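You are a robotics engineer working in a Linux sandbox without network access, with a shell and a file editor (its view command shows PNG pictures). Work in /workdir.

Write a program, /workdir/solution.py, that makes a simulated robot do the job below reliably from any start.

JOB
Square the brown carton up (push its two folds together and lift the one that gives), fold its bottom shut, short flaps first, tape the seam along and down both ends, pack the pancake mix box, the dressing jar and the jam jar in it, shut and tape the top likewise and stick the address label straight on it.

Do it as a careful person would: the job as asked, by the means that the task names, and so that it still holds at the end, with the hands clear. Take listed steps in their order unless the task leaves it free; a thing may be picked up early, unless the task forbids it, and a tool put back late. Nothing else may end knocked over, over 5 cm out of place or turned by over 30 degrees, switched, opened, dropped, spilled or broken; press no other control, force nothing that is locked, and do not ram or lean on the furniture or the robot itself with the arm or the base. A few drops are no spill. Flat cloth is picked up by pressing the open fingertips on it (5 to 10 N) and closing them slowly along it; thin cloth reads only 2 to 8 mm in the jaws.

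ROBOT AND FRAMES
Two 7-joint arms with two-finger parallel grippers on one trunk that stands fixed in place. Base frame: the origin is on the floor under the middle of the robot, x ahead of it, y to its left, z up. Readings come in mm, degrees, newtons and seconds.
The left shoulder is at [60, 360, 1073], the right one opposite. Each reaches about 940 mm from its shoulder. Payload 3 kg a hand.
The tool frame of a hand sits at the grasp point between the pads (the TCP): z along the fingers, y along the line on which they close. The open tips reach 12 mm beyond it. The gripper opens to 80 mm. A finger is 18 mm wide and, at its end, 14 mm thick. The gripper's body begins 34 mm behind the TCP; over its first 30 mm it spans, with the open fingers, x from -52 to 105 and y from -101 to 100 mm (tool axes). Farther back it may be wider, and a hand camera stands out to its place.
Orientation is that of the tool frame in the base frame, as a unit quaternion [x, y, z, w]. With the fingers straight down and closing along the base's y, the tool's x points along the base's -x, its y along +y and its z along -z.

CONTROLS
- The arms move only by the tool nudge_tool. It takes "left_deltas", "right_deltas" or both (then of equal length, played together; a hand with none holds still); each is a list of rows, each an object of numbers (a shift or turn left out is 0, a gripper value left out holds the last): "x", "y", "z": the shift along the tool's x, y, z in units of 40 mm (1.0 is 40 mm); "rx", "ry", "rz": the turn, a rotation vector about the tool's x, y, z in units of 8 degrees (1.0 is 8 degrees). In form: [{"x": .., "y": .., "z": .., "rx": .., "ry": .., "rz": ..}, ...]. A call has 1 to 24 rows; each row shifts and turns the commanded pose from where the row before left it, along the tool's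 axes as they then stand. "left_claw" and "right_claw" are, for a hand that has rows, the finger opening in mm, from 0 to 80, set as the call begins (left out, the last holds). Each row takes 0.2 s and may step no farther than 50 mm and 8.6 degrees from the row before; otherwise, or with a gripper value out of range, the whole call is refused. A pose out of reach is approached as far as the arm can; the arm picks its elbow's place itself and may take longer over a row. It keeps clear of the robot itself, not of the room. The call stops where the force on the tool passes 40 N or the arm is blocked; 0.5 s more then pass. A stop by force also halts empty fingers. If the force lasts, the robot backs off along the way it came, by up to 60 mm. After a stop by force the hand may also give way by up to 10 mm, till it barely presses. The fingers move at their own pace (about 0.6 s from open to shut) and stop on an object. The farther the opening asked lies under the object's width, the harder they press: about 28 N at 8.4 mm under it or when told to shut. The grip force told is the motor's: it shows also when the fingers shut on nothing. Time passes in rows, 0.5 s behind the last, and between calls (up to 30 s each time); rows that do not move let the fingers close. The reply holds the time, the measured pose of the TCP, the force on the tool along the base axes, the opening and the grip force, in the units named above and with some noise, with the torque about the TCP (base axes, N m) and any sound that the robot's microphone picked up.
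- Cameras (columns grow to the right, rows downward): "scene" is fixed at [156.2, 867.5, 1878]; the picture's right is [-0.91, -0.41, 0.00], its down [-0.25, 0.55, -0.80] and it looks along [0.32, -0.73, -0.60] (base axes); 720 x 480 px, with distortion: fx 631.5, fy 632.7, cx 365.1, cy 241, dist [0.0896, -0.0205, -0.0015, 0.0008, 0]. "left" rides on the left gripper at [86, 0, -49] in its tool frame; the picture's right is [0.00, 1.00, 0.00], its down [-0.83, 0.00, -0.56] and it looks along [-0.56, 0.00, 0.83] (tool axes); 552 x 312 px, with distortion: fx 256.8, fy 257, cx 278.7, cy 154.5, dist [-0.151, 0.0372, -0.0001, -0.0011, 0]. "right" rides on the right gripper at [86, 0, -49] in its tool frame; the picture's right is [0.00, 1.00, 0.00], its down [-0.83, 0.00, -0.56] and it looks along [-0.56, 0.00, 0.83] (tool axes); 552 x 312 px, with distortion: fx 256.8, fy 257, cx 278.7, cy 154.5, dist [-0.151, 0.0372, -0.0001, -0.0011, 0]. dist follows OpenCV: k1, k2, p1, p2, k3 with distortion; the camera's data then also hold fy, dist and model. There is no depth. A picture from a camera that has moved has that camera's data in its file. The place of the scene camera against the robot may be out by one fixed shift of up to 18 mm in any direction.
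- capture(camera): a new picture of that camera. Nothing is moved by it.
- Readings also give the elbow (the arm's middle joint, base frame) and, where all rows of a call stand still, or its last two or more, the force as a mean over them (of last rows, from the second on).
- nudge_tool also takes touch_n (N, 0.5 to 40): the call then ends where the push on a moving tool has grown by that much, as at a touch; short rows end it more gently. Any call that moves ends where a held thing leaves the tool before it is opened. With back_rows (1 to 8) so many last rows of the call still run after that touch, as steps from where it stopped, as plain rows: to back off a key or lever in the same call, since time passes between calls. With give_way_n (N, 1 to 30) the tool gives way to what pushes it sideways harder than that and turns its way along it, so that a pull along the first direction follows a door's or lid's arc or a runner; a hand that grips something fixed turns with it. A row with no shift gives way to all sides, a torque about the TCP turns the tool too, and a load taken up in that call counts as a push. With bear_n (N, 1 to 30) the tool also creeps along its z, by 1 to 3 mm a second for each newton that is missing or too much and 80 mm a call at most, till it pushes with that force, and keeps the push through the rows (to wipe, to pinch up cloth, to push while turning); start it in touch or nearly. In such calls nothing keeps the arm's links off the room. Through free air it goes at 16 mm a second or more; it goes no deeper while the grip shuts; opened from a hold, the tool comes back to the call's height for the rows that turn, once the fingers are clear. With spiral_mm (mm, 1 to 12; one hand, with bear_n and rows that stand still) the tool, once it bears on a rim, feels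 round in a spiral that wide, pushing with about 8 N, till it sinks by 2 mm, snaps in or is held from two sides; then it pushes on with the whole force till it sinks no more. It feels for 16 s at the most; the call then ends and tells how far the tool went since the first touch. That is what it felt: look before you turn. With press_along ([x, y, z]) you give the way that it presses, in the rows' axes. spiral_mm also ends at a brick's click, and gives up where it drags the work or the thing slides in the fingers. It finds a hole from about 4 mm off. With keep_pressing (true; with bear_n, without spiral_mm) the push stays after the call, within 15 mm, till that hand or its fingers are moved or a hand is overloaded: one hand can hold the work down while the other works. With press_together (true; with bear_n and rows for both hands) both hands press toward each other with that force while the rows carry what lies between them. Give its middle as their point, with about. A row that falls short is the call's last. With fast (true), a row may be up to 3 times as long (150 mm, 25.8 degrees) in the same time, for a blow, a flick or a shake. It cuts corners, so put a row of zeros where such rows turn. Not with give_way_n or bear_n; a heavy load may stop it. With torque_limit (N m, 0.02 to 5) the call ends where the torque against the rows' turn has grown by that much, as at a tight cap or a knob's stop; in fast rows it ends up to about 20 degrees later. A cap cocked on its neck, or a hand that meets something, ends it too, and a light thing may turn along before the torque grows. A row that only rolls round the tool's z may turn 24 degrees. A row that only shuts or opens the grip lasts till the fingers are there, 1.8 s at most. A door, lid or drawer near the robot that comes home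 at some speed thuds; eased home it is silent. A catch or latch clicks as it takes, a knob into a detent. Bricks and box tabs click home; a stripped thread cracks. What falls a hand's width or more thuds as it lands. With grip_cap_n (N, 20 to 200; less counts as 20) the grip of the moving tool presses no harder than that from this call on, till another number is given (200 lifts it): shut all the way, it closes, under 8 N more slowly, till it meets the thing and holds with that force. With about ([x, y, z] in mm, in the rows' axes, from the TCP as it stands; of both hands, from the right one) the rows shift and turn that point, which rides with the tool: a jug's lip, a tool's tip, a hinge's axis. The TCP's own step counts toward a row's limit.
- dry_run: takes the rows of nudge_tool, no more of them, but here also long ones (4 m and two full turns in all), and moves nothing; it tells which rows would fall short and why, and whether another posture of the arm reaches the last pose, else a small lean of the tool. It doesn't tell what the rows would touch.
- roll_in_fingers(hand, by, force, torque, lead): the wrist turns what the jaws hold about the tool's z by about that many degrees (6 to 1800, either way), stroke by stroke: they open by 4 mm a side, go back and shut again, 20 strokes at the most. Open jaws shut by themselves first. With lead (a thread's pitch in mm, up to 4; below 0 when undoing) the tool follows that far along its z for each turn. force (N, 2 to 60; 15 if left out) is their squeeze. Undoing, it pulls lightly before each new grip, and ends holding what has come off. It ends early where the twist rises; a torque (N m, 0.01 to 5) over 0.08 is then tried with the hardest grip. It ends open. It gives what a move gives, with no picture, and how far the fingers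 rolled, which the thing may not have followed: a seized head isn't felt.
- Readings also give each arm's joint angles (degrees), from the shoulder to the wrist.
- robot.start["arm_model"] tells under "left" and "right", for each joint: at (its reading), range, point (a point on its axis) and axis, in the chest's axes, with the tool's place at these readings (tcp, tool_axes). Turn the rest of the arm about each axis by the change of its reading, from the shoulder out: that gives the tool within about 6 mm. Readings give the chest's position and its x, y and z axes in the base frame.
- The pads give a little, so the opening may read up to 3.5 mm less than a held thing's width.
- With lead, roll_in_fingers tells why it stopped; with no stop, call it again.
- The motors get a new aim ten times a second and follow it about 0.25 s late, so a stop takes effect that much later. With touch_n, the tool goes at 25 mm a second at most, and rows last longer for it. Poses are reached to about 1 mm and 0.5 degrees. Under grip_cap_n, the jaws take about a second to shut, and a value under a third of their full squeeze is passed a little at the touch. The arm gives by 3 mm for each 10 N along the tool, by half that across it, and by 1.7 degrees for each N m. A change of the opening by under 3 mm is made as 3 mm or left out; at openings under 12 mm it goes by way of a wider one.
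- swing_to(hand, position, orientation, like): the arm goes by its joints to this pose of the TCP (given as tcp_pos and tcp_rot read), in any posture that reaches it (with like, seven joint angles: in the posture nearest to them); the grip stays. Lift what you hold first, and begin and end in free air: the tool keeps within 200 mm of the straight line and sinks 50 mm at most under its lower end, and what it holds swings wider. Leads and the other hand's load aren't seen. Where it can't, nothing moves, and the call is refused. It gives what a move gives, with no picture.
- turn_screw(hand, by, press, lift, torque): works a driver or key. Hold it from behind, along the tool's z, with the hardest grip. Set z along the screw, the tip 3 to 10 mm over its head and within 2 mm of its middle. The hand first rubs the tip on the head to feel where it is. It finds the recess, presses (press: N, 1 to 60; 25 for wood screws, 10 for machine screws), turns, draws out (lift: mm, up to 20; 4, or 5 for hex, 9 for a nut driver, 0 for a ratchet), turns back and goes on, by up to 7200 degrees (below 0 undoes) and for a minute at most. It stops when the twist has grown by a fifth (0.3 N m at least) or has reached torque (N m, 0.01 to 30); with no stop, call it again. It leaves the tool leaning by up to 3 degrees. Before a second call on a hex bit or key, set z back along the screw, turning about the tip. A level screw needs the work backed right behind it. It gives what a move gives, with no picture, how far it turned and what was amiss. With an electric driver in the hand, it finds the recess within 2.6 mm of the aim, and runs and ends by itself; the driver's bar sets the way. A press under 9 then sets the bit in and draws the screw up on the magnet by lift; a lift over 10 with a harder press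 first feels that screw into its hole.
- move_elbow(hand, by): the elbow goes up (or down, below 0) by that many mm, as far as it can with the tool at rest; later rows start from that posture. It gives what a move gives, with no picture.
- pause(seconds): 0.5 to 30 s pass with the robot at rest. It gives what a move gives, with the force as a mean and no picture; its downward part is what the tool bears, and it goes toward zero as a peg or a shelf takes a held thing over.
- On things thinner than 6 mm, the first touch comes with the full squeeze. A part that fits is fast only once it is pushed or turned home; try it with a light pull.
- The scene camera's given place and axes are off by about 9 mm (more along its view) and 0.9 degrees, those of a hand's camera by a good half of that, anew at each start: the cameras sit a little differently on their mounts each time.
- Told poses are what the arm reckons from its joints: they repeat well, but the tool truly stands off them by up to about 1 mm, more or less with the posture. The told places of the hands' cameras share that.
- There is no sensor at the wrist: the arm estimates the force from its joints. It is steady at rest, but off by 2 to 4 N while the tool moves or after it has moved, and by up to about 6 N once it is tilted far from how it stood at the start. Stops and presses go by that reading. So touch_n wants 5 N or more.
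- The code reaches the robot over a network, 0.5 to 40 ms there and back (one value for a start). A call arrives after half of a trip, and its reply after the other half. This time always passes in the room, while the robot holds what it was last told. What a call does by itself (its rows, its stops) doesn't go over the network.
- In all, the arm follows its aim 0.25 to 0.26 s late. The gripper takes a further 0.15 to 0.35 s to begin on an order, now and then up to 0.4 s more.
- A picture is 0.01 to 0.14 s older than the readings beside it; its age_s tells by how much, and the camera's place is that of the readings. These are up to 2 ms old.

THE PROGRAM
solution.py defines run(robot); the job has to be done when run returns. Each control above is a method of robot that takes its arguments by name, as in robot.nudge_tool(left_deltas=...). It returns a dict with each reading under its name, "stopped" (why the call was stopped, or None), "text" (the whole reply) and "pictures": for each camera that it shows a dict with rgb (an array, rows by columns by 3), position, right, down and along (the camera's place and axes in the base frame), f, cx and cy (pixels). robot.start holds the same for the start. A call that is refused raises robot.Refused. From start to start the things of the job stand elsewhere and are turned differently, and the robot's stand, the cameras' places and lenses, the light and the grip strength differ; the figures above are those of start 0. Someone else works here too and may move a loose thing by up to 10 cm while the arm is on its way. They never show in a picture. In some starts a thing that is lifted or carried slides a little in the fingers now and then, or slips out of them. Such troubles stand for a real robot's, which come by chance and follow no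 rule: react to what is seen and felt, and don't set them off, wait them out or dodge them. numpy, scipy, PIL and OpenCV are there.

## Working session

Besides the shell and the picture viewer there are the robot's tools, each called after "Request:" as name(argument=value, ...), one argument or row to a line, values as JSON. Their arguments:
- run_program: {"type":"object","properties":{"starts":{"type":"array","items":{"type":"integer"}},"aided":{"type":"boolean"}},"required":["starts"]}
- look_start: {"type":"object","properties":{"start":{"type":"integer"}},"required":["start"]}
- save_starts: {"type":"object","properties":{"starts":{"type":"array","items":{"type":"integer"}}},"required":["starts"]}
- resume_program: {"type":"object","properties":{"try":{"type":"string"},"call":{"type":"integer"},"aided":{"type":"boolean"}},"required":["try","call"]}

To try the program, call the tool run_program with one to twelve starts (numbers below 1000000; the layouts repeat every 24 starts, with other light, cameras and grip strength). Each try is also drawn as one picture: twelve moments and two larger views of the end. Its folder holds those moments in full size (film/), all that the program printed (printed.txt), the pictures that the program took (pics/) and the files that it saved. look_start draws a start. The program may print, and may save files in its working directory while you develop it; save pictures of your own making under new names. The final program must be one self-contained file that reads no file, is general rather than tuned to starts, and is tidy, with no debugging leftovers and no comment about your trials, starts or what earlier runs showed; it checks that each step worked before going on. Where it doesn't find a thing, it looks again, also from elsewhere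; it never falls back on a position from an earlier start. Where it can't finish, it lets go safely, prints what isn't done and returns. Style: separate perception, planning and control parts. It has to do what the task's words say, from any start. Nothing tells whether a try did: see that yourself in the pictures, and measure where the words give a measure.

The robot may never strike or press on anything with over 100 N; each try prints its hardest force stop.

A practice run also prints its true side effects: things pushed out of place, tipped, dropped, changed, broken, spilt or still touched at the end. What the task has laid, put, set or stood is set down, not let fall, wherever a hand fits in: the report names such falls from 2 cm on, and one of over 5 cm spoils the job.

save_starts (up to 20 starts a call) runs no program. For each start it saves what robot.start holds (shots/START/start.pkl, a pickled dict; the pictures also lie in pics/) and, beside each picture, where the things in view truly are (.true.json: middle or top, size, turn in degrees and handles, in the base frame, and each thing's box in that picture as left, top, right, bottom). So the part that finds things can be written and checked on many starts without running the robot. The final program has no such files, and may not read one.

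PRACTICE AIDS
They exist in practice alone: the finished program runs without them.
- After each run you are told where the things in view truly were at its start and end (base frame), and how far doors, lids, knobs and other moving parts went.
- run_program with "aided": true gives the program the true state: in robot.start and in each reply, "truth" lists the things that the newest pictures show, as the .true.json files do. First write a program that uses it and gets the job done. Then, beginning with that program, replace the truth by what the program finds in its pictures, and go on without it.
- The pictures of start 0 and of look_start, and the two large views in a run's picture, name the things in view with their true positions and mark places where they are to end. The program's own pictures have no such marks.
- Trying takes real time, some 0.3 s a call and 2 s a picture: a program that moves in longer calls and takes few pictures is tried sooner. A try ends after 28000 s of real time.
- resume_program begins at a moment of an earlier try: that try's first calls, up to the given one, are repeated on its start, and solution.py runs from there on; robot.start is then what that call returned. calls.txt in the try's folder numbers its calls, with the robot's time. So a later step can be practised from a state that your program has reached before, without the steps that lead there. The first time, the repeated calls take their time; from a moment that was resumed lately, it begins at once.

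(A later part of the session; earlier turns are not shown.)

```bash
cd /workdir; cat src/30_arms.py; cat src/50_body.py
```

```text
# =============================================================================================
# Planning: the arms
# =============================================================================================

TIP_CAMERA_SIDE, TIP_FAR_SIDE = vec(9, 0, 12), vec(-9, 0, 12)      # edges of the fingertips, tool frame
HAND_BALLS = np.array(                                             # x, y, z, radius in the tool frame
    [(0, y, -56, 24) for y in range(-80, 81, 20)]
    + [(0, -78, -84, 24), (0, -45, -85, 30), (0, 0, -85, 32), (0, 45, -85, 30), (0, 80, -86, 24), (-38, 0, -58, 19), (-38, 0, -72, 19),
       (88, 0, -62, 25), (52, 0, -75, 15), (0, 0, -125, 46), (0, -55, -122, 32), (0, 55, -122, 32),
       (0, 0, -170, 48), (0, 0, -210, 54)], float)
STRAIGHT_ELBOW = 30            # the fourth joint's reading when the arm is stretched
ENOUGH_MARGIN = 22             # degrees from the joints' limits beyond which nothing is gained
ENOUGH_ROOM = 25               # mm from obstacles beyond which nothing is gained
STRIDE = 35, 9                 # mm and degrees between the poses at which a path is checked


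def finger_balls(opening):
    return np.array([(0, side * (opening / 2 + out), z, radius) for side in (-1, 1)
                     for out, z, radius in ((7, 3, 9), (9, -10, 11), (13, -24, 13))], float)


class Arm:
    """The kinematics of one arm, worked out for many postures at once."""

    def __init__(self, model, chest):
        self.zero = np.array(model['at'], float)
        self.limits = np.array(model['range'], float)
        self.limits[3, 0] = STRAIGHT_ELBOW
        self.points = chest.outer(model['point'])
        self.axes = np.array([unit(chest.R @ axis) for axis in model['axis']])
        self.tool = chest @ Pose(model['tcp'], np.array(model['tool_axes'], float).T)
        self.cross = np.array([np.cross(np.eye(3), axis) for axis in self.axes])
        self.shoulder = self.points[0]

    def chain(self, q):
        """The tool's places and orientations, and the joints' points and axes."""
        angles = np.radians(q - self.zero)[:, :, None, None]
        spins = np.eye(3) + np.sin(angles) * self.cross + (1 - np.cos(angles)) * (self.cross @ self.cross)
        R, t = np.broadcast_to(np.eye(3), (len(q), 3, 3)), np.zeros((len(q), 3))
        points, directions = np.empty((len(q), 7, 3)), np.empty((len(q), 7, 3))
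        for i in range(7):
            points[:, i], directions[:, i] = R @ self.points[i] + t, R @ self.axes[i]
            R = R @ spins[:, i]
            t = points[:, i] - R @ self.points[i]
        return R @ self.tool.p + t, R @ self.tool.R, points, directions

    def nearer(self, q, pose):
        """The least joint motion toward a pose, and how far off the tool was (mm)."""
        p, R, points, directions = self.chain(q)
        Q = pose.R @ R.transpose(0, 2, 1)
        spin = np.stack([Q[:, 2, 1] - Q[:, 1, 2], Q[:, 0, 2] - Q[:, 2, 0], Q[:, 1, 0] - Q[:, 0, 1]], 1) / 2
        size = np.linalg.norm(spin, axis=1) + 1e-12
        spin *= (np.arctan2(size, (np.trace(Q, axis1=1, axis2=2) - 1) / 2) / size)[:, None]
        error = np.hstack([(pose.p - p) / 300, spin])
        J = np.concatenate([np.cross(directions, p[:, None] - points) / 300, directions], 2)
        step = np.degrees(J @ np.linalg.solve(J.transpose(0, 2, 1) @ J + 4e-4 * np.eye(6), error[:, :, None]))[:, :, 0]
        step *= np.minimum(1, 25 / (np.abs(step).max(axis=1, keepdims=True) + 1e-9))
        return q + step, 300 * np.linalg.norm(error, axis=1)

    def postures(self, pose, count=90):
        """Different postures that reach a pose."""
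        q = np.random.RandomState(0).uniform(self.limits[:, 0] * 0.85, self.limits[:, 1] * 0.85, (count, 7))
        q[:, 1], q[:, 3] = np.abs(q[:, 1]) * 0.8, 100
        for _ in range(32):
            q, off = self.nearer(q, pose)
            q = np.clip(q, self.limits[:, 0] + 4, self.limits[:, 1] - 4)
        kept = []
        for posture in q[off < 1]:
            if all(np.abs(posture - other).max() > 8 for other in kept):
                kept.append(posture)
        return np.array(kept).reshape(-1, 7)

    def follow(self, q, path, first=0):
        """The postures along a path (steps, postures, joints) and each one's least margin to the limits, from a first step on."""
        trail, lost = [q], np.zeros(len(q), bool)
        for pose in subdivide([path], *STRIDE)[0]:
            for _ in range(3):
                q, off = self.nearer(q, pose)
            lost |= (off > 3) | (np.abs(q - trail[-1]).max(axis=1) > 35)
            trail.append(q)
            if lost.all():
                break
        trail = np.array(trail)
        return trail, np.where(lost, -99, self.margin(trail[first:]).min(axis=0, initial=180))

    def margin(self, q):
        return np.minimum(q - self.limits[:, 0], self.limits[:, 1] - q).min(axis=-1)

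    def balls(self, q, extra=NO_LOAD):
        """The middles and radii of balls that cover forearm, wrist, hand and what rides on the tool."""
        p, R, points, directions = self.chain(q)
        riding = np.vstack([HAND_BALLS, extra])
        elbow, wrist, across = points[:, 3], points[:, 5], directions[:, 5]
        links = [(wrist, 58), (wrist + 70 * across, 52), (wrist + (elbow - wrist) * 0.25 + 60 * across, 48),
                 ((elbow + wrist) / 2, 62), (wrist + (elbow - wrist) * 0.75, 66), (elbow, 80)]
        middles = np.concatenate([np.stack([middle for middle, _ in links], 1),
                                  p[:, None] + riding[:, :3] @ R.transpose(0, 2, 1)], 1)
        return middles, np.concatenate([[radius for _, radius in links], riding[:, 3]])

    def sweep(self, q, path):
        """The arm's balls at each pose of a path that it follows from one posture."""
        trail = self.follow(q, path)[0][:, 0]
        return self.balls(trail[np.minimum(np.arange(len(path)), len(trail) - 1)])

    def room(self, trail, solids, extra=NO_LOAD, other=None):
        """For each posture's trail, the least distance to the solids and to the other arm's balls (still or in step)."""
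        middles, radii = self.balls(trail.reshape(-1, 7), extra)
        own = len(radii) - len(extra)
        least = np.minimum(clearance(middles, [solid for solid in solids if not solid.support], radii),
                           clearance(middles[:, :own], [solid for solid in solids if solid.support], radii[:own]))
        least, middles = least.reshape(trail.shape[:2]), middles.reshape(*trail.shape[:2], -1, 3)
        for k, radius in enumerate(other[1] if other else ()):
            apart = np.linalg.norm(middles - other[0][:, None, None, k], axis=-1) - radii - radius
            least = np.minimum(least, apart.min(axis=-1))
        return least.min(axis=0)

    def rate(self, q, path, solids, extra=NO_LOAD, other=None):
        """How well each posture follows a path; at 0 it meets a limit or an obstacle."""
        if not len(q):
            return np.zeros(0)
        trail, margin = self.follow(q, path)
        score = np.minimum(margin, ENOUGH_MARGIN)
        able = margin > 0
        if able.any():
            room = self.room(trail[:, able], solids, extra, other)
            score[able] = np.minimum(score[able], 3 + room) + np.minimum(room, ENOUGH_ROOM) / 10 + score[able] / 10
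        return score

    def best_rating(self, path, solids=(), extra=NO_LOAD):
        return self.rate(self.postures(path[0]), path, solids, extra).max(initial=-99)


def tilt_and_twist(R):
    """An orientation as a tilt from straight down (rotation vector) and a twist about the fingers."""
    axis = np.cross(-Z, R[:, 2])
    size = np.linalg.norm(axis)
    tilt = axis / size * math.atan2(size, -R[2, 2]) if size > 1e-9 else np.zeros(3)
    return tilt, bearing((DOWN.T @ from_rotvec(-tilt) @ R)[:, 0])


def crossings(start, end):
    """Ways from one pose to another that keep the fingers as low as they can, twisting either way round."""
    (tilt0, twist0), (tilt1, twist1) = tilt_and_twist(start.R), tilt_and_twist(end.R)
    short = wrap(twist1 - twist0)
    for twist in (short, short - math.copysign(360, short)):
        if abs(twist) < 320:
            count = max(3, math.ceil(abs(twist) / 30))
            yield [Pose(start.p + (end.p - start.p) * share,
                        from_rotvec(tilt0 + (tilt1 - tilt0) * share) @ DOWN @ turn(Z, twist0 + twist * share))
                   for share in np.linspace(0, 1, count + 1)]


class Routes:
    """Finds ways through free air for one arm, from where it stands."""

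    HEIGHTS = (0, 960, 1040, 1120, 1200)
    GOOD = 18

    def __init__(self, arm, q, start, solids, extra, other):
        self.arm, self.q, self.start = arm, q, start
        self.solids, self.extra, self.other = solids, extra, other

    def toward(self, goal, rate):
        """Yields (poses before a swing, the swing's posture or None, poses after), the best first.

        rate tells how good the postures are in which the arm may arrive."""
        found, tried = [], set()
        for height in self.HEIGHTS:
            lifted, hover = (pose.at_height(max(height, pose.p[2])) for pose in (self.start, goal))
            if (lifted.p[2], hover.p[2]) in tried:
                continue
            tried.add((lifted.p[2], hover.p[2]))
            for crossing in self.direct(lifted, hover):
                way = crossing + [goal]
                rating, q = self.travel(self.q, [self.start] + way)
                if rating[0] > 0:
                    rating = min(rating[0], rate(q)[0])
                    if rating >= self.GOOD:
                        yield [], None, way
                    else:
                        found.append((rating, ([], None, way)))
            if 1000 < height < 1200:
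                found += self.swings(lifted, hover, goal, rate)
        found.sort(key=lambda entry: -entry[0])
        yield from (route for rating, route in found[:8] if rating > 0)

    def direct(self, lifted, hover):
        """Straight crossings, then ones that bend toward the robot, to the arm's own side or away from the robot."""
        outward = unit(level((lifted.p + hover.p) / 2 - self.arm.shoulder))
        aside = np.cross(Z, outward) * np.sign(self.arm.shoulder[1])
        for bend in (0 * Z, -110 * outward, 160 * aside, 70 * outward, 160 * aside - 110 * outward):
            for crossing in crossings(lifted, hover):
                shares = np.linspace(0, 1, len(crossing))
                yield [pose.moved(bend * sin(180 * share)) for pose, share in zip(crossing, shares)]

    def travel(self, q, way):
        """Rates a way through free air.  Where it starts or ends near something, it may stay that near."""
        trail, margin = self.arm.follow(q, way, 1)
        if (margin <= 0).all():
            return margin, trail[-1]
        return np.minimum(np.minimum(margin + 8, 30), self.clearness(trail)), trail[-1]

    def clearness(self, trail):
        room, *ends = (self.arm.room(part, self.solids, self.extra, self.other) for part in (trail, trail[:1], trail[-1:]))
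        return np.where(room >= np.maximum(np.minimum(*ends), -8) - 1, 30, room - 6)

    def escape(self):
        """The end of a short straight move that frees an arm from a tight spot; or None."""
        def room(trail):
            return self.arm.room(trail, self.solids, self.extra, self.other)[0]

        def freedom(trail):
            return min(room(trail[-1:]), 3 * self.arm.margin(trail[-1])[0], 60)
        now, goals = self.q[None], []
        for way in itertools.product((-1, 0, 1), (-1, 0, 1), (0, 1)):
            goal = self.start.moved(25 * vec(*way))
            trail, margin = self.arm.follow(self.q, between(self.start, goal, 4), 4)
            if margin[0] > 0 and room(trail) > min(room(now), 8) - 1 and freedom(trail) > freedom(now) + 4:
                goals.append((freedom(trail), goal))
        return max(goals, key=lambda entry: entry[0])[1] if goals else None

    def swings(self, lifted, hover, goal, rate):
        rating, q = self.travel(self.q, [self.start, lifted])
        postures = self.arm.postures(hover)
        if rating[0] <= 0 or not len(postures):
            return []
        ratings, arrived = self.travel(postures, [hover, goal])
        ratings = np.minimum(ratings, rate(arrived))
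        trail = q + (postures - q) * np.linspace(0, 1, 25)[:, None, None]
        ratings = np.minimum(ratings, self.clearness(trail) - 8) - np.abs(postures - q).max(axis=1) / 60
        return [(rating, ([lifted], posture, [hover, goal])) for rating, posture in zip(ratings, postures)]


# =============================================================================================
# Control: moving the arms
# =============================================================================================

class Body:
    """The robot's readings and its plain moves."""

    ROWS = 24           # in one call

    def __init__(self, robot):
        self.robot = robot
        self.reading = dict(robot.start)
        self.aim = {hand: self.pose(hand) for hand in HANDS}
        self.sounds = []

    def ask(self, control, **arguments):
        try:
            reply = getattr(self.robot, control)(**arguments)
        except self.robot.Refused as refusal:
            raise Trouble('the robot refused: %s' % refusal) from refusal
        self.reading.update(reply)
        self.sounds += [word for line in re.findall('^heard.*', reply['text'], re.MULTILINE) for word in re.findall('rip|snap', line)]
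        return reply

    def hear(self):
        """The sounds of the tape since they were last asked for."""
        sounds, self.sounds = self.sounds, []
        return sounds

    def pose(self, hand):
        *axis, w = self.reading[hand + '_tcp_rot']
        size = np.linalg.norm(axis) + 1e-12
        return Pose(self.reading[hand + '_tcp_pos'], from_rotvec(np.array(axis) / size * 2 * math.atan2(size, w)))

    def force(self, hand):
        return np.array(self.reading[hand + '_contact_force'], float)

    def joints(self, hand):
        return np.array([self.reading[hand + '_joint angles']], float)

    def opening(self, hand):
        return self.reading[hand + '_width']

    @staticmethod
    def rows(start, path):
        rows = []
        for before, after in zip([start] + path, path):
            change = before.inverse() @ after
            values = np.concatenate([change.p / 40, np.degrees(to_rotvec(change.R)) / 8])
            rows.append(dict(zip(('x', 'y', 'z', 'rx', 'ry', 'rz'), values.tolist())))
        return rows

    def move(self, paths, step=45, swivel=8, claws=None, **options):
        """Takes the hands through equally long lists of poses.  Returns whether a touch ended the move."""
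        hands = list(paths)
        filled = dict(zip(hands, subdivide([[self.aim[hand]] + list(paths[hand]) for hand in hands], step, swivel)))
        openings = {hand + '_claw': float(width) for hand, width in (claws or {}).items()}
        for first in range(0, len(filled[hands[0]]), self.ROWS):
            parts = {hand: filled[hand][first:first + self.ROWS] for hand in hands}
            deltas = {hand + '_deltas': self.rows(self.aim[hand], parts[hand]) for hand in hands}
            reply = self.ask('nudge_tool', **deltas, **openings, **options)
            short = [hand for hand in hands if self.pose(hand).angle_to(parts[hand][-1]) > 8
                     or self.pose(hand).distance_to(parts[hand][-1]) > (12 if hand + ' hand out of reach' in reply['text'] else 22)]
            for hand in hands:
                self.aim[hand] = self.pose(hand) if reply['stopped'] or hand in short else parts[hand][-1]
            if reply['stopped'] and 'touch_n' in options:
                return True
            if reply['stopped'] or short:
                raise Trouble(reply['stopped'] or 'the %s hand fell short' % short[0])
        return False

    def go(self, hand, *path, claw=None, **options):
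        return self.move({hand: path}, claws=None if claw is None else {hand: claw}, **options)

    def grip(self, hand, width):
        self.ask('nudge_tool', **{hand + '_deltas': [{}], hand + '_claw': float(width)})
        return self.opening(hand)

    def picture(self, hand):
        return self.ask('capture', camera=hand)['pictures'][hand]

    def rest(self, seconds=0.5):
        self.ask('pause', seconds=seconds)

    def swing(self, hand, pose, posture):
        """Takes an arm to a posture.  Returns whether the robot would."""
        spin = to_rotvec(pose.R)
        angle = np.linalg.norm(spin) + 1e-12
        quaternion = (spin / angle * math.sin(angle / 2)).tolist() + [math.cos(angle / 2)]
        try:
            reply = self.ask('swing_to', hand=hand, position=pose.p.tolist(), orientation=quaternion, like=posture.tolist())
        except Trouble:
            return False
        self.aim[hand] = self.pose(hand)
        if reply['stopped']:
            raise Trouble(reply['stopped'])
        return True

    def falls_short(self, hand, path):
        """Whether the robot itself expects this hand to fall short somewhere on a path."""
        rows = self.rows(self.aim[hand], list(path)[:self.ROWS])
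        try:
            return 'fall short' in self.robot.dry_run(**{hand + '_deltas': rows})['text']
        except self.robot.Refused:
            return False


class Mover:
    """Brings a hand through free air to where a path begins, in a posture that can follow the path."""

    def __init__(self, body, room):
        self.body, self.room = body, room
        chest = Pose(body.reading['chest position'], np.array(body.reading['chest axes'], float).T)
        self.arms = {hand: Arm(body.reading['arm_model'][hand], chest) for hand in HANDS}
        self.loads = {hand: NO_LOAD for hand in HANDS}

    def other_arm(self, hand, spare=0):
        """The other arm's balls; the robot keeps a little farther off the thick links."""
        middles, radii = self.arms[OTHER[hand]].balls(self.body.joints(OTHER[hand]), self.carried(OTHER[hand]))
        return middles, radii + spare + 6 * (radii > 45)

    def reach(self, hand, path, handled=(), claw=None, step=45, beside=None, later=()):
        """Goes to path[0], if need be by way of the parking place.

        The rest of the path may touch the things in handled.  It has to pass the other arm, or the balls beside.
        The poses in later come after it, once the other arm has moved."""
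        if claw is not None and abs(claw - self.body.opening(hand)) > 3:
            self.body.grip(hand, claw)
        solids, beside = self.room.solids(*handled), beside or self.other_arm(hand, 0 if len(path) > 1 else 20)

        def rate(q):
            rating = self.arms[hand].rate(q, path, solids, self.carried(hand), beside) - (0 if len(path) > 1 else 8)
            return np.minimum(rating, self.arms[hand].rate(q, [*path, *later], solids, self.carried(hand))) if later else rating
        if not self.travel(hand, path[0], rate, step) or len(path) > 1 and rate(self.body.joints(hand))[0] < -3:
            feasible = rate(self.arms[hand].postures(path[0])).max(initial=0) > 0
            if not (feasible and self.park(hand, step) and self.travel(hand, path[0], rate, step)):
                raise Trouble('the %s hand finds no way there' % hand)

    def park(self, hand, step=45):
        """Takes a hand out of the way, with its arm in a plain posture."""
        def rate(q):
            return np.maximum(40 - np.abs(q[:, [2, 4]]).max(axis=1) / 2, 1)
        for _ in range(6):
            if self.travel(hand, PARKS[hand], rate, step):
                return True
            freer = self.routes(hand).escape()
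            if not freer:
                break
            self.body.go(hand, freer, step=10)
        return False

    def carried(self, hand):
        return np.vstack([self.loads[hand], finger_balls(self.body.opening(hand))])

    def routes(self, hand):
        return Routes(self.arms[hand], self.body.joints(hand), self.body.aim[hand], self.room.solids(), self.carried(hand), self.other_arm(hand))

    def travel(self, hand, goal, rate, step):
        """Takes the best route to a pose.  Returns whether there was one."""
        body = self.body
        for before, posture, after in self.routes(hand).toward(goal, rate):
            if posture is None and body.falls_short(hand, after):
                continue
            if posture is not None:
                body.go(hand, *before, step=step)
                if not body.swing(hand, after[0], posture):
                    continue
            body.go(hand, *after, step=step)
            return True
        return False

    def reach_both(self, paths, handled, claws):
        """Brings both hands to where their paths begin, in postures that leave room for each other."""
        paths = {hand: paths[hand][:1] + filled for hand, filled in zip(paths, subdivide(list(paths.values()), *STRIDE))}
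        left, right = self.arms['left'], self.arms['right']
        postures = left.postures(paths['left'][0])
        ratings = left.rate(postures, paths['left'], self.room.solids(*handled))
        if ratings.max(initial=0) <= 0:
            raise Trouble('the left hand cannot reach there')
        likely = postures[[np.argmax(ratings - np.abs(postures - self.body.joints('left')).max(axis=1) / 20)]]
        self.reach('right', paths['right'], handled, claws['right'], beside=left.sweep(likely, paths['left']))
        self.reach('left', paths['left'], handled, claws['left'], beside=right.sweep(self.body.joints('right'), paths['right']))
```

```bash
cd /workdir; cat dev/fake.py | cut -c1-200; cat dev/harness.py | cut -c1-160 | head -120
```

```text
"""kinematic stand-in: python3 dev/fake.py layout [steps]"""
import os, sys, glob, pickle, json, time, traceback
exec(compile(''.join(open(f).read() for f in sorted(glob.glob('/workdir/src/*.py'))), '/workdir/tmp/all.py', 'exec'))
open('/workdir/tmp/all.py', 'w').write(''.join(open(f).read() for f in sorted(glob.glob('/workdir/src/*.py'))))
np.set_printoptions(precision=0, suppress=True, linewidth=200)
class Fake:
    class Refused(Exception): pass
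    def __init__(s, layout):
        s.start = d = pickle.load(open(f'/workdir/shots/{layout}/start.pkl', 'rb'))
        chest = Pose(d['chest position'], np.array(d['chest axes'], float).T)
        s.arms = {h: Arm(d['arm_model'][h], chest) for h in HANDS}
        s.q = {h: np.array([d[h + '_joint angles']], float) for h in HANDS}; s.w = {h: 80. for h in HANDS}
        s.cmd = {h: s.pose(h) for h in HANDS}; s.t = 0; s.calls = 0; s.reset(); s.start.update(s.reply())
    def reset(s): s.margin = {h: (99, 0) for h in HANDS}; s.gap = 999; s.room = {h: (999, '') for h in HANDS}; s.swings = 0
    def pose(s, h): p, R, *_ = s.arms[h].chain(s.q[h]); return Pose(p[0], R[0])
    def reply(s):
        r = dict(stopped=None, text='heard: snap rip rip rip rip', clock=s.t); s.calls += 1
        for h in HANDS:
            P = s.pose(h); v = to_rotvec(P.R); a = np.linalg.norm(v) + 1e-12
            r.update({h + '_tcp_pos': P.p, h + '_tcp_rot': [*(v / a * math.sin(a / 2)), math.cos(a / 2)], h + '_contact_force': [0, 0, 0], h + '_width': s.w[h], h + '_joint angles': s.q[h][0]})
        return r
    def watch(s):
        B = {h: s.arms[h].balls(s.q[h], s.job.mover.loads[h]) for h in HANDS}
        (a, ra), (b, rb) = B['left'], B['right']
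        D = np.linalg.norm(a[0][:, None] - b[0][None], axis=2) - ra[:, None] - rb[None]
        if D.min() < s.gap: s.gap = D.min(); s.where = [f.lineno for f in traceback.extract_stack() if f.filename.endswith('all.py')][:2], [int(i) for i in np.unravel_index(D.argmin(), D.shape)]
        for h in HANDS:
            m = np.minimum(s.q[h] - s.arms[h].limits[:, 0], s.arms[h].limits[:, 1] - s.q[h])[0]; s.margin[h] = min(s.margin[h], (round(m.min()), int(m.argmin()) + 1))
            n = 6 + len(HAND_BALLS)
            for name, P in s.job.room.places.items():
                s.room[h] = min(s.room[h], (round(float(clearance(B[h][0][0][:n], [x.placed(P) for x in SHAPES[name]], B[h][1][:n]))), name[:5]))
    def nudge_tool(s, **k):
        hs = [h for h in HANDS if h + '_deltas' in k]
        for h in hs: s.w[h] = k.get(h + '_claw', s.w[h]); s.w[h] += 9 * (s.w[h] == KNOB_WIDTH - 9)
        for i in range(len(k[hs[0] + '_deltas'])):
            for h in hs:
                r = k[h + '_deltas'][i]; g = lambda n: r.get(n, 0)
                s.cmd[h] = s.cmd[h] @ Pose(vec(g('x'), g('y'), g('z')) * 40, from_rotvec(np.radians(vec(g('rx'), g('ry'), g('rz')) * 8)))
                for _ in range(3): s.q[h] = np.clip(s.arms[h].nearer(s.q[h], s.cmd[h])[0], s.arms[h].limits[:, 0] - [0, 0, 0, 6, 0, 0, 0], s.arms[h].limits[:, 1])
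            s.t += 0.2
            if i % 2 == 0 or i == len(k[hs[0] + '_deltas']) - 1: s.watch()
        s.t += 0.6; return s.reply()
    def swing_to(s, hand, position, orientation, like):
        *ax, w = orientation; n = np.linalg.norm(ax) + 1e-12
        s.cmd[hand] = Pose(position, from_rotvec(np.array(ax) / n * 2 * math.atan2(n, w))); s.q[hand] = np.array([like]); s.t += 4; s.swings += 1; return s.reply()
    def dry_run(s, **k): return dict(text='')
    def pause(s, seconds): s.t += seconds; return s.reply()
    def capture(s, camera): return dict(s.reply(), pictures={camera: {}})
def truth(layout):
    T = {}
    for f in glob.glob(f'/workdir/shots/{layout}/pics/*true.json') + glob.glob(f'/workdir/runs/005_start{layout}/truth.json') + glob.glob(f'/workdir/dev/truth{layout}.json'):
        d = json.load(open(f))
        for t in d if isinstance(d, list) else d['things']: T[t['name']] = t
    for f in sorted(glob.glob(f'/workdir/runs/0[78]*_start{layout}/look00[12].pkl')):
        for k, t in pickle.load(open(f, 'rb'))['truth'].items():
            if k == 'red tape gun': T.setdefault(k, t)
    return T
class FakeEyes:
    def __init__(s, room, layout): s.room, s.layout = room, layout
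    def survey(s, views):
        S = pickle.load(open('/workdir/dev/surveys.pkl', 'rb')).get(s.layout); rs = np.random.RandomState(int(os.environ.get('SEED', 0))); j = lambda: rs.normal(0, 1, 3) * (1.5, 1.5, 0.4) * ('SEED' in
        if S:
            s.room.places.update({n: shifted(Pose(*P), j()) for n, P in S['places'].items()}); c = S['carton']; s.room.carton = Carton(shifted(Pose(*c['pose']), j()), skew=c['skew']); return True
        T = truth(s.layout); P = s.room.places
        P.update({TABLE: Pose((792, -331, 740)), LEAFLET: Pose((971, -120, 740)), GUN: Pose.upright((917, -606, 740), 90)})
        L = T['address label']; P[FEEDER] = Pose.upright(vec(*L['centre'][:2], 740) + heading(L['yaw'] + 90) * 26, L['yaw'] + 90)
        for n, k in [(GUN, 'red tape gun'), (LEAFLET, LEAFLET)] + [(g, g) for g in GOODS]:
            if k in T: P[n] = Pose.upright((*T[k]['centre'][:2], 740), 0 if 'jar' in n else T[k]['yaw'] + 90 * (n == LEAFLET))
        t = T['brown carton inside']; s.room.carton = Carton.lying(Pose.upright(vec(*t['top'][:2], 740) + heading(t['yaw'] + 90) * 45, t['yaw'] + 90), 2)
        return True
    def calibrate(s, views): s.n = len(views)
    def locate(s, name, view): return True
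    def inspect(s, views, *a): return True
    def gun_seat(s, p): return np.zeros(2)
    def seek_label(s, p): return s.room.carton.lid()
def expect(condition, complaint):
    if not condition and any(w in complaint for w in ('reach', 'no way')): raise Trouble(complaint)
def lab(*a): pass
snap = st = chk = lab
def note(k, t): k == 'trouble' and print('  trouble', t)
def why(job, hand, path, handled=(), extra=NO_LOAD, q=None):
    arm = job.mover.arms[hand]; q = arm.postures(path[0]) if q is None else q
    if not len(q): print('   no posture at', path[0].p); return
    trail, margin = arm.follow(q, path)
    for i in np.argsort(-margin)[:3]:
        tr = trail[:, i]; m = np.minimum(tr - arm.limits[:, 0], arm.limits[:, 1] - tr); k, j = np.unravel_index(m.argmin(), m.shape)
        mid, rad = arm.balls(tr, extra); out = []
        things = {n: [x.placed(P) for x in SHAPES[n]] for n, P in job.room.places.items()}; things[CARTON] = job.room.carton.solids()
        for n, S in things.items():
            if n in handled: continue
            d = np.min([(x.distance(mid) - rad)[:, :len(rad) - len(extra) * x.support] for x in S if not x.support or len(S) == 1] or [np.full((1, 1), 999)], axis=0) if n != TABLE else (S[0].distance(
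            a, b = np.unravel_index(d.argmin(), d.shape)
            if d.min() < 15: out.append('%s %.0f step %d ball %d' % (n, d.min(), a, b))
        print('   q', q[i], 'arm %.0f' % arm.room(tr[:, None], [], extra, job.mover.other_arm(hand))[0], 'margin %.0f j%d at %d/%d' % (margin[i], j + 1, k, len(tr)), out)
_reach = Mover.reach
def reach(self, hand, path, handled=(), claw=None, step=45, beside=None, later=()):
    try: return _reach(self, hand, path, handled, claw, step, beside, later)
    except Trouble:
        job = self.body.robot.job; ex = np.vstack([self.loads[hand], finger_balls(self.body.opening(hand))])
        if len(path) > 1 or '-v' in sys.argv:
            print('  no way', hand, self.body.aim[hand].p, '->', path[0].p, 'other gap', len(self.arms[hand].postures(path[0])) and self.arms[hand].room(self.arms[hand].postures(path[0])[None], [], ex
            if '-v' in sys.argv:
                R = Routes(self.arms[hand], self.body.joints(hand), self.body.aim[hand], self.room.solids(), ex, self.other_arm(hand)); print('  from', R.q)
                for hgt in (1040,):
                    lifted, hover = (pose.at_height(max(hgt, pose.p[2])) for pose in (R.start, path[0]))
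                    for cr in R.direct(lifted, hover): why(job, hand, [R.start] + cr + list(path), (), ex, R.q)
        raise
Mover.reach = reach
def make(layout):
    robot = Fake(layout); job = robot.job = Job(robot); job.eyes = FakeEyes(job.room, layout); job.planner.job = job; return robot, job
STEPS = 'survey square_up stand_up close return_gun turn_over open_out pack gather close return_gun label'.split()
_carry = Job.carry
def carry(job, name, plan):
    _carry(job, name, plan); job.body.robot.moves.append(name[0] + ('' if job.room.places[name].p[2] < 742 else '*'))
Job.carry = carry
_drag = Planner.gun_dragging
def drag(s, way):
    t = time.time(); path, pinched = _drag(s, way); lean = math.degrees(math.acos(-path[2].z[2]))
    s.job.body.robot.moves.append('G%s%d/%d(%.0f,%.0f,l%.0f,%.0fs)' % ('' if pinched else 'F', len(path) - 3, len(way), way[0].distance_to(way[-1]), wrap(way[-1].yaw - way[0].yaw), lean, time.time() -
Planner.gun_dragging = drag
_take = Job.take
def take(job, hand, name, grasp, width, claw):
    _take(job, hand, name, grasp, width, claw); job.body.robot.w[hand] = width
Job.take = take
def save(job, layout, k):
    r = job.body.robot; pk = lambda P: (P.p, P.R); c = job.room.carton
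    pickle.dump((r.q, r.w, {h: pk(r.cmd[h]) for h in HANDS}, {n: pk(P) for n, P in job.room.places.items()}, c and (pk(c.pose), c.upper, c.lower, c.skew, c.taped), job.gun_home and pk(job.gun_home), j
def load(layout, k):
    r, job = make(layout); r.q, r.w, cmd, places, c, home, job.holding = pickle.load(open(f'/workdir/tmp/st/{layout}_{k}.pkl', 'rb'))
    r.cmd = {h: Pose(*cmd[h]) for h in HANDS}; job.body.aim = dict(r.cmd); job.body.reading.update(r.reply()); job.gun_home = home and Pose(*home); r.moves = []
    job.room.places.update({n: Pose(*P) for n, P in places.items()}); job.room.carton = c and Carton(Pose(*c[0]), *c[1:]); return r, job
def from_look(run, n, q=None, key='after'):
    d = pickle.load(open(glob.glob(f'/workdir/runs/{run}/look{n:03d}.pkl')[0], 'rb')); r, job = make(int(run.split('start')[1]) % 24); s = d[key]; c = s['carton']; r.moves = []
    job.room.places.update({n: Pose(*P) for n, P in s['places'].items()}); job.room.carton = Carton(Pose(*c['pose']), c['upper'], c['lower'], c['skew'])
    job.gun_home = d['home'] and Pose(*d['home']); job.holding = d['holding']
    if 'q' in d: r.q, r.w = dict(d['q']), dict(d['w'])
    else:
        for h, P in (('left', PARKS['left']), ('right', Pose(*d['tool']))):
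            Q = r.arms[h].postures(P); r.q[h] = Q[[np.abs(Q[:, [2, 4]]).sum(axis=1).argmin()]]
    r.q.update({h: np.array([v], float) for h, v in (q or {}).items()}); sync(r, job); return r, job
def sync(r, job): r.cmd = {h: r.pose(h) for h in HANDS}; job.body.aim = dict(r.cmd); job.body.reading.update(r.reply())
if __name__ == '__main__':
    quiet = '-q' in sys.argv
    for arg in [a for a in sys.argv[1:] if a[0] != '-']:
        layout, first, last = ([int(a) for a in arg.split(':')] + [0, 99])[:3] if ':' not in arg else ([int(a) for a in arg.split(':')] * 1 + [int(arg.split(':')[1])])[:3]
        robot, job = load(layout, first) if first else make(layout)
        for k, name in list(enumerate(STEPS))[first:last + 1]:
            save(job, layout, k); layout_ = layout
            robot.reset(); t = time.time(); robot.moves = getattr(robot, 'moves', [])
            try: getattr(job, name)()
            except Trouble as e:
                print('%d:%d' % (layout, k), name, 'TROUBLE', e, [(f.name, f.lineno) for f in traceback.extract_tb(e.__traceback__)[1:]]); break
            bad = min(m[0] for m in robot.margin.values()) < 10 or robot.gap < -2 or min(r[0] for r in robot.room.values()) < -1
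            if bad or not quiet: print('%d:%d' % (layout, k), '%-9s t%4.0f n%3d cpu%3.0f swings %d gap %3.0f' % (name, robot.t, robot.calls, time.time() - t, robot.swings, robot.gap), *robot.margin.va
        print(layout, 'end', round(robot.t), robot.calls, *robot.moves)

import time, json, pickle, traceback
np.set_printoptions(precision=1, suppress=True, linewidth=200)
_print = print
def print(*a):
    with open('log.txt', 'a') as f: _print(*a, file=f)
    if a and str(a[0]) in ('FAIL', 'DONE'): _print(*a)
TRUE_NAMES = {GUN: 'red tape gun', LABEL: 'address label'}
pk = lambda P: P and (P.p, P.R)
def packed_room(room):
    c = room.carton
    return dict(places={k: pk(v) for k, v in room.places.items()}, centred=1, carton=c and dict(pose=pk(c.pose), upper=c.upper, lower=c.lower, skew=c.skew, tape
class Logger(Eyes):
    def attach(s, job):
        s.job, s.T, s.n, s.tally, s.calls = job, {}, 0, '', 0; b = job.body; ask = b.ask
        def asked(control, **k):
            rep = ask(control, **k); s.calls += 1
            if rep.get('pictures'): s.T = {t['name']: t for t in rep.get('truth', [])}
            if rep['stopped'] and 'touch_n' not in k: print('    stopped', str(rep['stopped'])[:90], 'call', s.calls, *[(h[0], b.pose(h).p, b.force(h), b.openin
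            if 'short' in rep['text']: print('    SHORT', [l[:200] for l in rep['text'].split('\n') if 'short' in l], rep.get('left_joint angles'), rep.get('rig
            if 'thud' in rep['text']: print('    THUD t%.0f' % rep['clock'])
            elif any(l.startswith('heard') and 'rip' not in l for l in rep['text'].split('\n')): print('    heard t%.0f' % rep['clock'], [l[:100] for l in rep['
            return rep
        b.ask = asked
    def report(s, name, thing, views, shown, agreeing): s.tally += ' %s %d/%d' % (name[:4], agreeing.sum(), np.sum(shown))
    def keep(s, kind, name, views, prior):
        s.n += 1; j = s.job
        vs = [{**{k: v for k, v in view.items() if k != 'rgb'}, 'png': cv2.imencode('.png', view['rgb'])[1]} for view in views]
        pickle.dump(dict(kind=kind, name=name, views=vs, prior=prior, after=packed_room(s.room), truth=s.T, mount=pk(s.mounts['right']), home=pk(j.gun_home), ho
                         tool=pk(j.body.pose('right')), q={h: j.body.joints(h) for h in HANDS}, w={h: j.body.opening(h) for h in HANDS}, opening=j.body.opening(
        out = '  %3d t%.0f' % (s.n, j.body.reading['clock']); return out
    def off(s, name):
        t, P = s.T.get(TRUE_NAMES.get(name, name)), s.room.places.get(name)
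        if not t or not P: return ''
        return 'err(%.1f %.1f %.1f)%s' % (*(P.p[:2] - t['centre'][:2]), 0 if 'jar' in name else wrap(P.yaw - t['yaw'], 90), ' TILT %s' % t['tilt'] if t['tilt'] 
    def carton_off(s):
        c = s.room.carton; F = [t for n, t in s.T.items() if n.endswith('flap') and 'pivot' in t]; W = [t for n, t in s.T.items() if n.endswith('wall')]
        if not F: return ''
        keys = [(k, e) for k in range(4) for e in (1, -1)]; H = np.array([c.flap(k, end=e).p for k, e in keys]); idx = [np.linalg.norm(H - t['pivot'], axis=1).a
        d = np.mean([H[i] - t['pivot'] for t, i in zip(F, idx)], axis=0); up = {keys[i][0]: t['now'] for t, i in zip(F, idx) if keys[i][1] > 0}
        return 'err%s true %s%s' % (d, ' '.join('%.0f' % up[k] if k in up else '-' for k in range(4)) if c.stands() else '', ' skew %.1f' % (180 - W[0]['now'] i
    def survey(s, views):
        s.tally = ''; prior = packed_room(s.room); ok = Eyes.survey(s, views)
        print(s.keep('survey', None, views, prior) if not ok else ' ', 'survey', len(views), ok, s.tally); return ok
    def calibrate(s, views):
        s.tally = ''; prior = packed_room(s.room); Eyes.calibrate(s, views); m = s.mounts['right']
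        print(s.keep('calibrate', None, views, prior), len(views), s.tally, 'mount', m.p, np.degrees(to_rotvec(m.R)), *['%s %s %.0f' % (n[:4], P.p[:2], P.yaw) f
    def moved(s, prior, but):
        return ' '.join('GLANCE %s %s' % (n, P.p[:2] - prior['places'][n][0][:2]) for n, P in s.room.places.items() if n != but and np.abs(P.p - prior['places']
    def locate(s, name, view, *a):
        s.tally = ''; prior = packed_room(s.room); ok = Eyes.locate(s, name, view, *a); P = s.room.places[name]; by = np.linalg.norm(P.p - prior['places'][name]
        print(s.keep('locate', name, [view], prior), view['hand'][0], '' if ok else 'MISS', s.tally, P.p[:2], round(P.yaw), s.off(name), 'BY %.0f' % by if by > 
    def seek_label(s, view):
        s.tally = ''; P = Eyes.seek_label(s, view); t = s.T.get('address label'); lid = s.room.carton.lid()
        print(s.keep('label', LABEL, [view], packed_room(s.room)), s.tally, t and (lid.inner(t['centre']), wrap(t['yaw'] - lid.yaw, 90), t['tilt'])); return P
    def inspect(s, views, *a):
        s.tally = ''; prior = packed_room(s.room); ok = Eyes.inspect(s, views, *a); c = s.room.carton; P = c.floor() if c.lies() else c.pose if c.stands() else 
        print(s.keep('inspect', None, views, prior), '' if ok else 'MISS', s.tally, P.p[:2], '%.1f' % P.yaw, np.round(c.upper).astype(int) if c.stands() else ''
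JOBS = []
def dev_job(robot, resume=None):
    job = Job(robot); JOBS.append(job); job.eyes = Logger(job.room); job.eyes.attach(job); b = job.body
    if resume:
        b.rest(); b.aim = {h: b.pose(h) for h in HANDS}; d = resume['after']; c = d['carton']
        job.room.places.update({n: Pose(*P) for n, P in d['places'].items()}); job.room.carton = Carton(Pose(*c['pose']), c['upper'], c['lower'], c['skew'], c.g
        job.eyes.mounts['right'] = Pose(*resume['mount']); job.gun_home = resume['home'] and Pose(*resume['home']); job.holding = resume['holding']
    return job
def st(job, tag=''):
    b = job.body; print(tag, 't%.0f' % b.reading['clock'], *[f"{h[0].upper()} {b.pose(h).p} F{b.force(h)} w{b.opening(h)}" for h in HANDS])
def chk(job, tag=''):
    b = job.body; F = [b.force(h) for h in HANDS]; b.picture('scene'); print('   ', tag, job.eyes.carton_off(), *F)
def snap(job, tag):
    b = job.body; F = [b.force(h) for h in HANDS]; view = job.picture(); e = job.eyes; t = e.T.get('red tape gun' if 'right' in job.taken else 'address label')
    print(e.keep('snap', tag, [view], None), tag, *F, b.opening('right'), t and ((b.pose('right') if 'right' in job.taken else job.room.carton.lid()).inner(t['c
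def note(tag, e):
    if tag != 'trouble': return print('  NOTE', tag, e)
    J = JOBS[-1]; print(J.eyes.keep('trouble', str(e), [], None), 'state', *[J.body.joints(h)[0].round() for h in HANDS])
    print('  TROUBLE', e, [(f.name, f.lineno) for f in traceback.extract_tb(e.__traceback__)[1:] if f.name not in ('go', 'move', 'expect')])
def steps(job, first=0, last=99):
    for k, (task, step) in list(enumerate(job.steps()))[first:last + 1]:
        print('==', k, step.__name__, round(job.body.reading['clock']), 'call', job.eyes.calls)
        try: complaint = job.attempt(step)
        except Exception as e: complaint = traceback.format_exc()
        if complaint: print('FAIL', complaint); st(job); job.body.picture('scene'); return
    if last > 90: job.let_go(); print('DONE', round(job.body.reading['clock']))

def ends(job):
    c = job.room.carton; lid = c.lid()
    for az, sl, x in ((lid.yaw + 10, 55, -108), (lid.yaw + 165, 38, 108)):
        for a, s in ((0, 0), (-25, 0), (25, -8), (-50, -8)):
            if possible(lambda: job.mover.reach('right', [viewpoint(lid.at(x, 0, -45), az + a, sl + s, 230)], claw=80)):
                print(job.eyes.keep('end', 'near' if x < 0 else 'far', [job.picture()], None), 'end', x); break
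def watch_tape(job):
    close = job.close
    def closed():
        close(); ends(job)
    closed.__name__ = 'close'; job.close = closed
```

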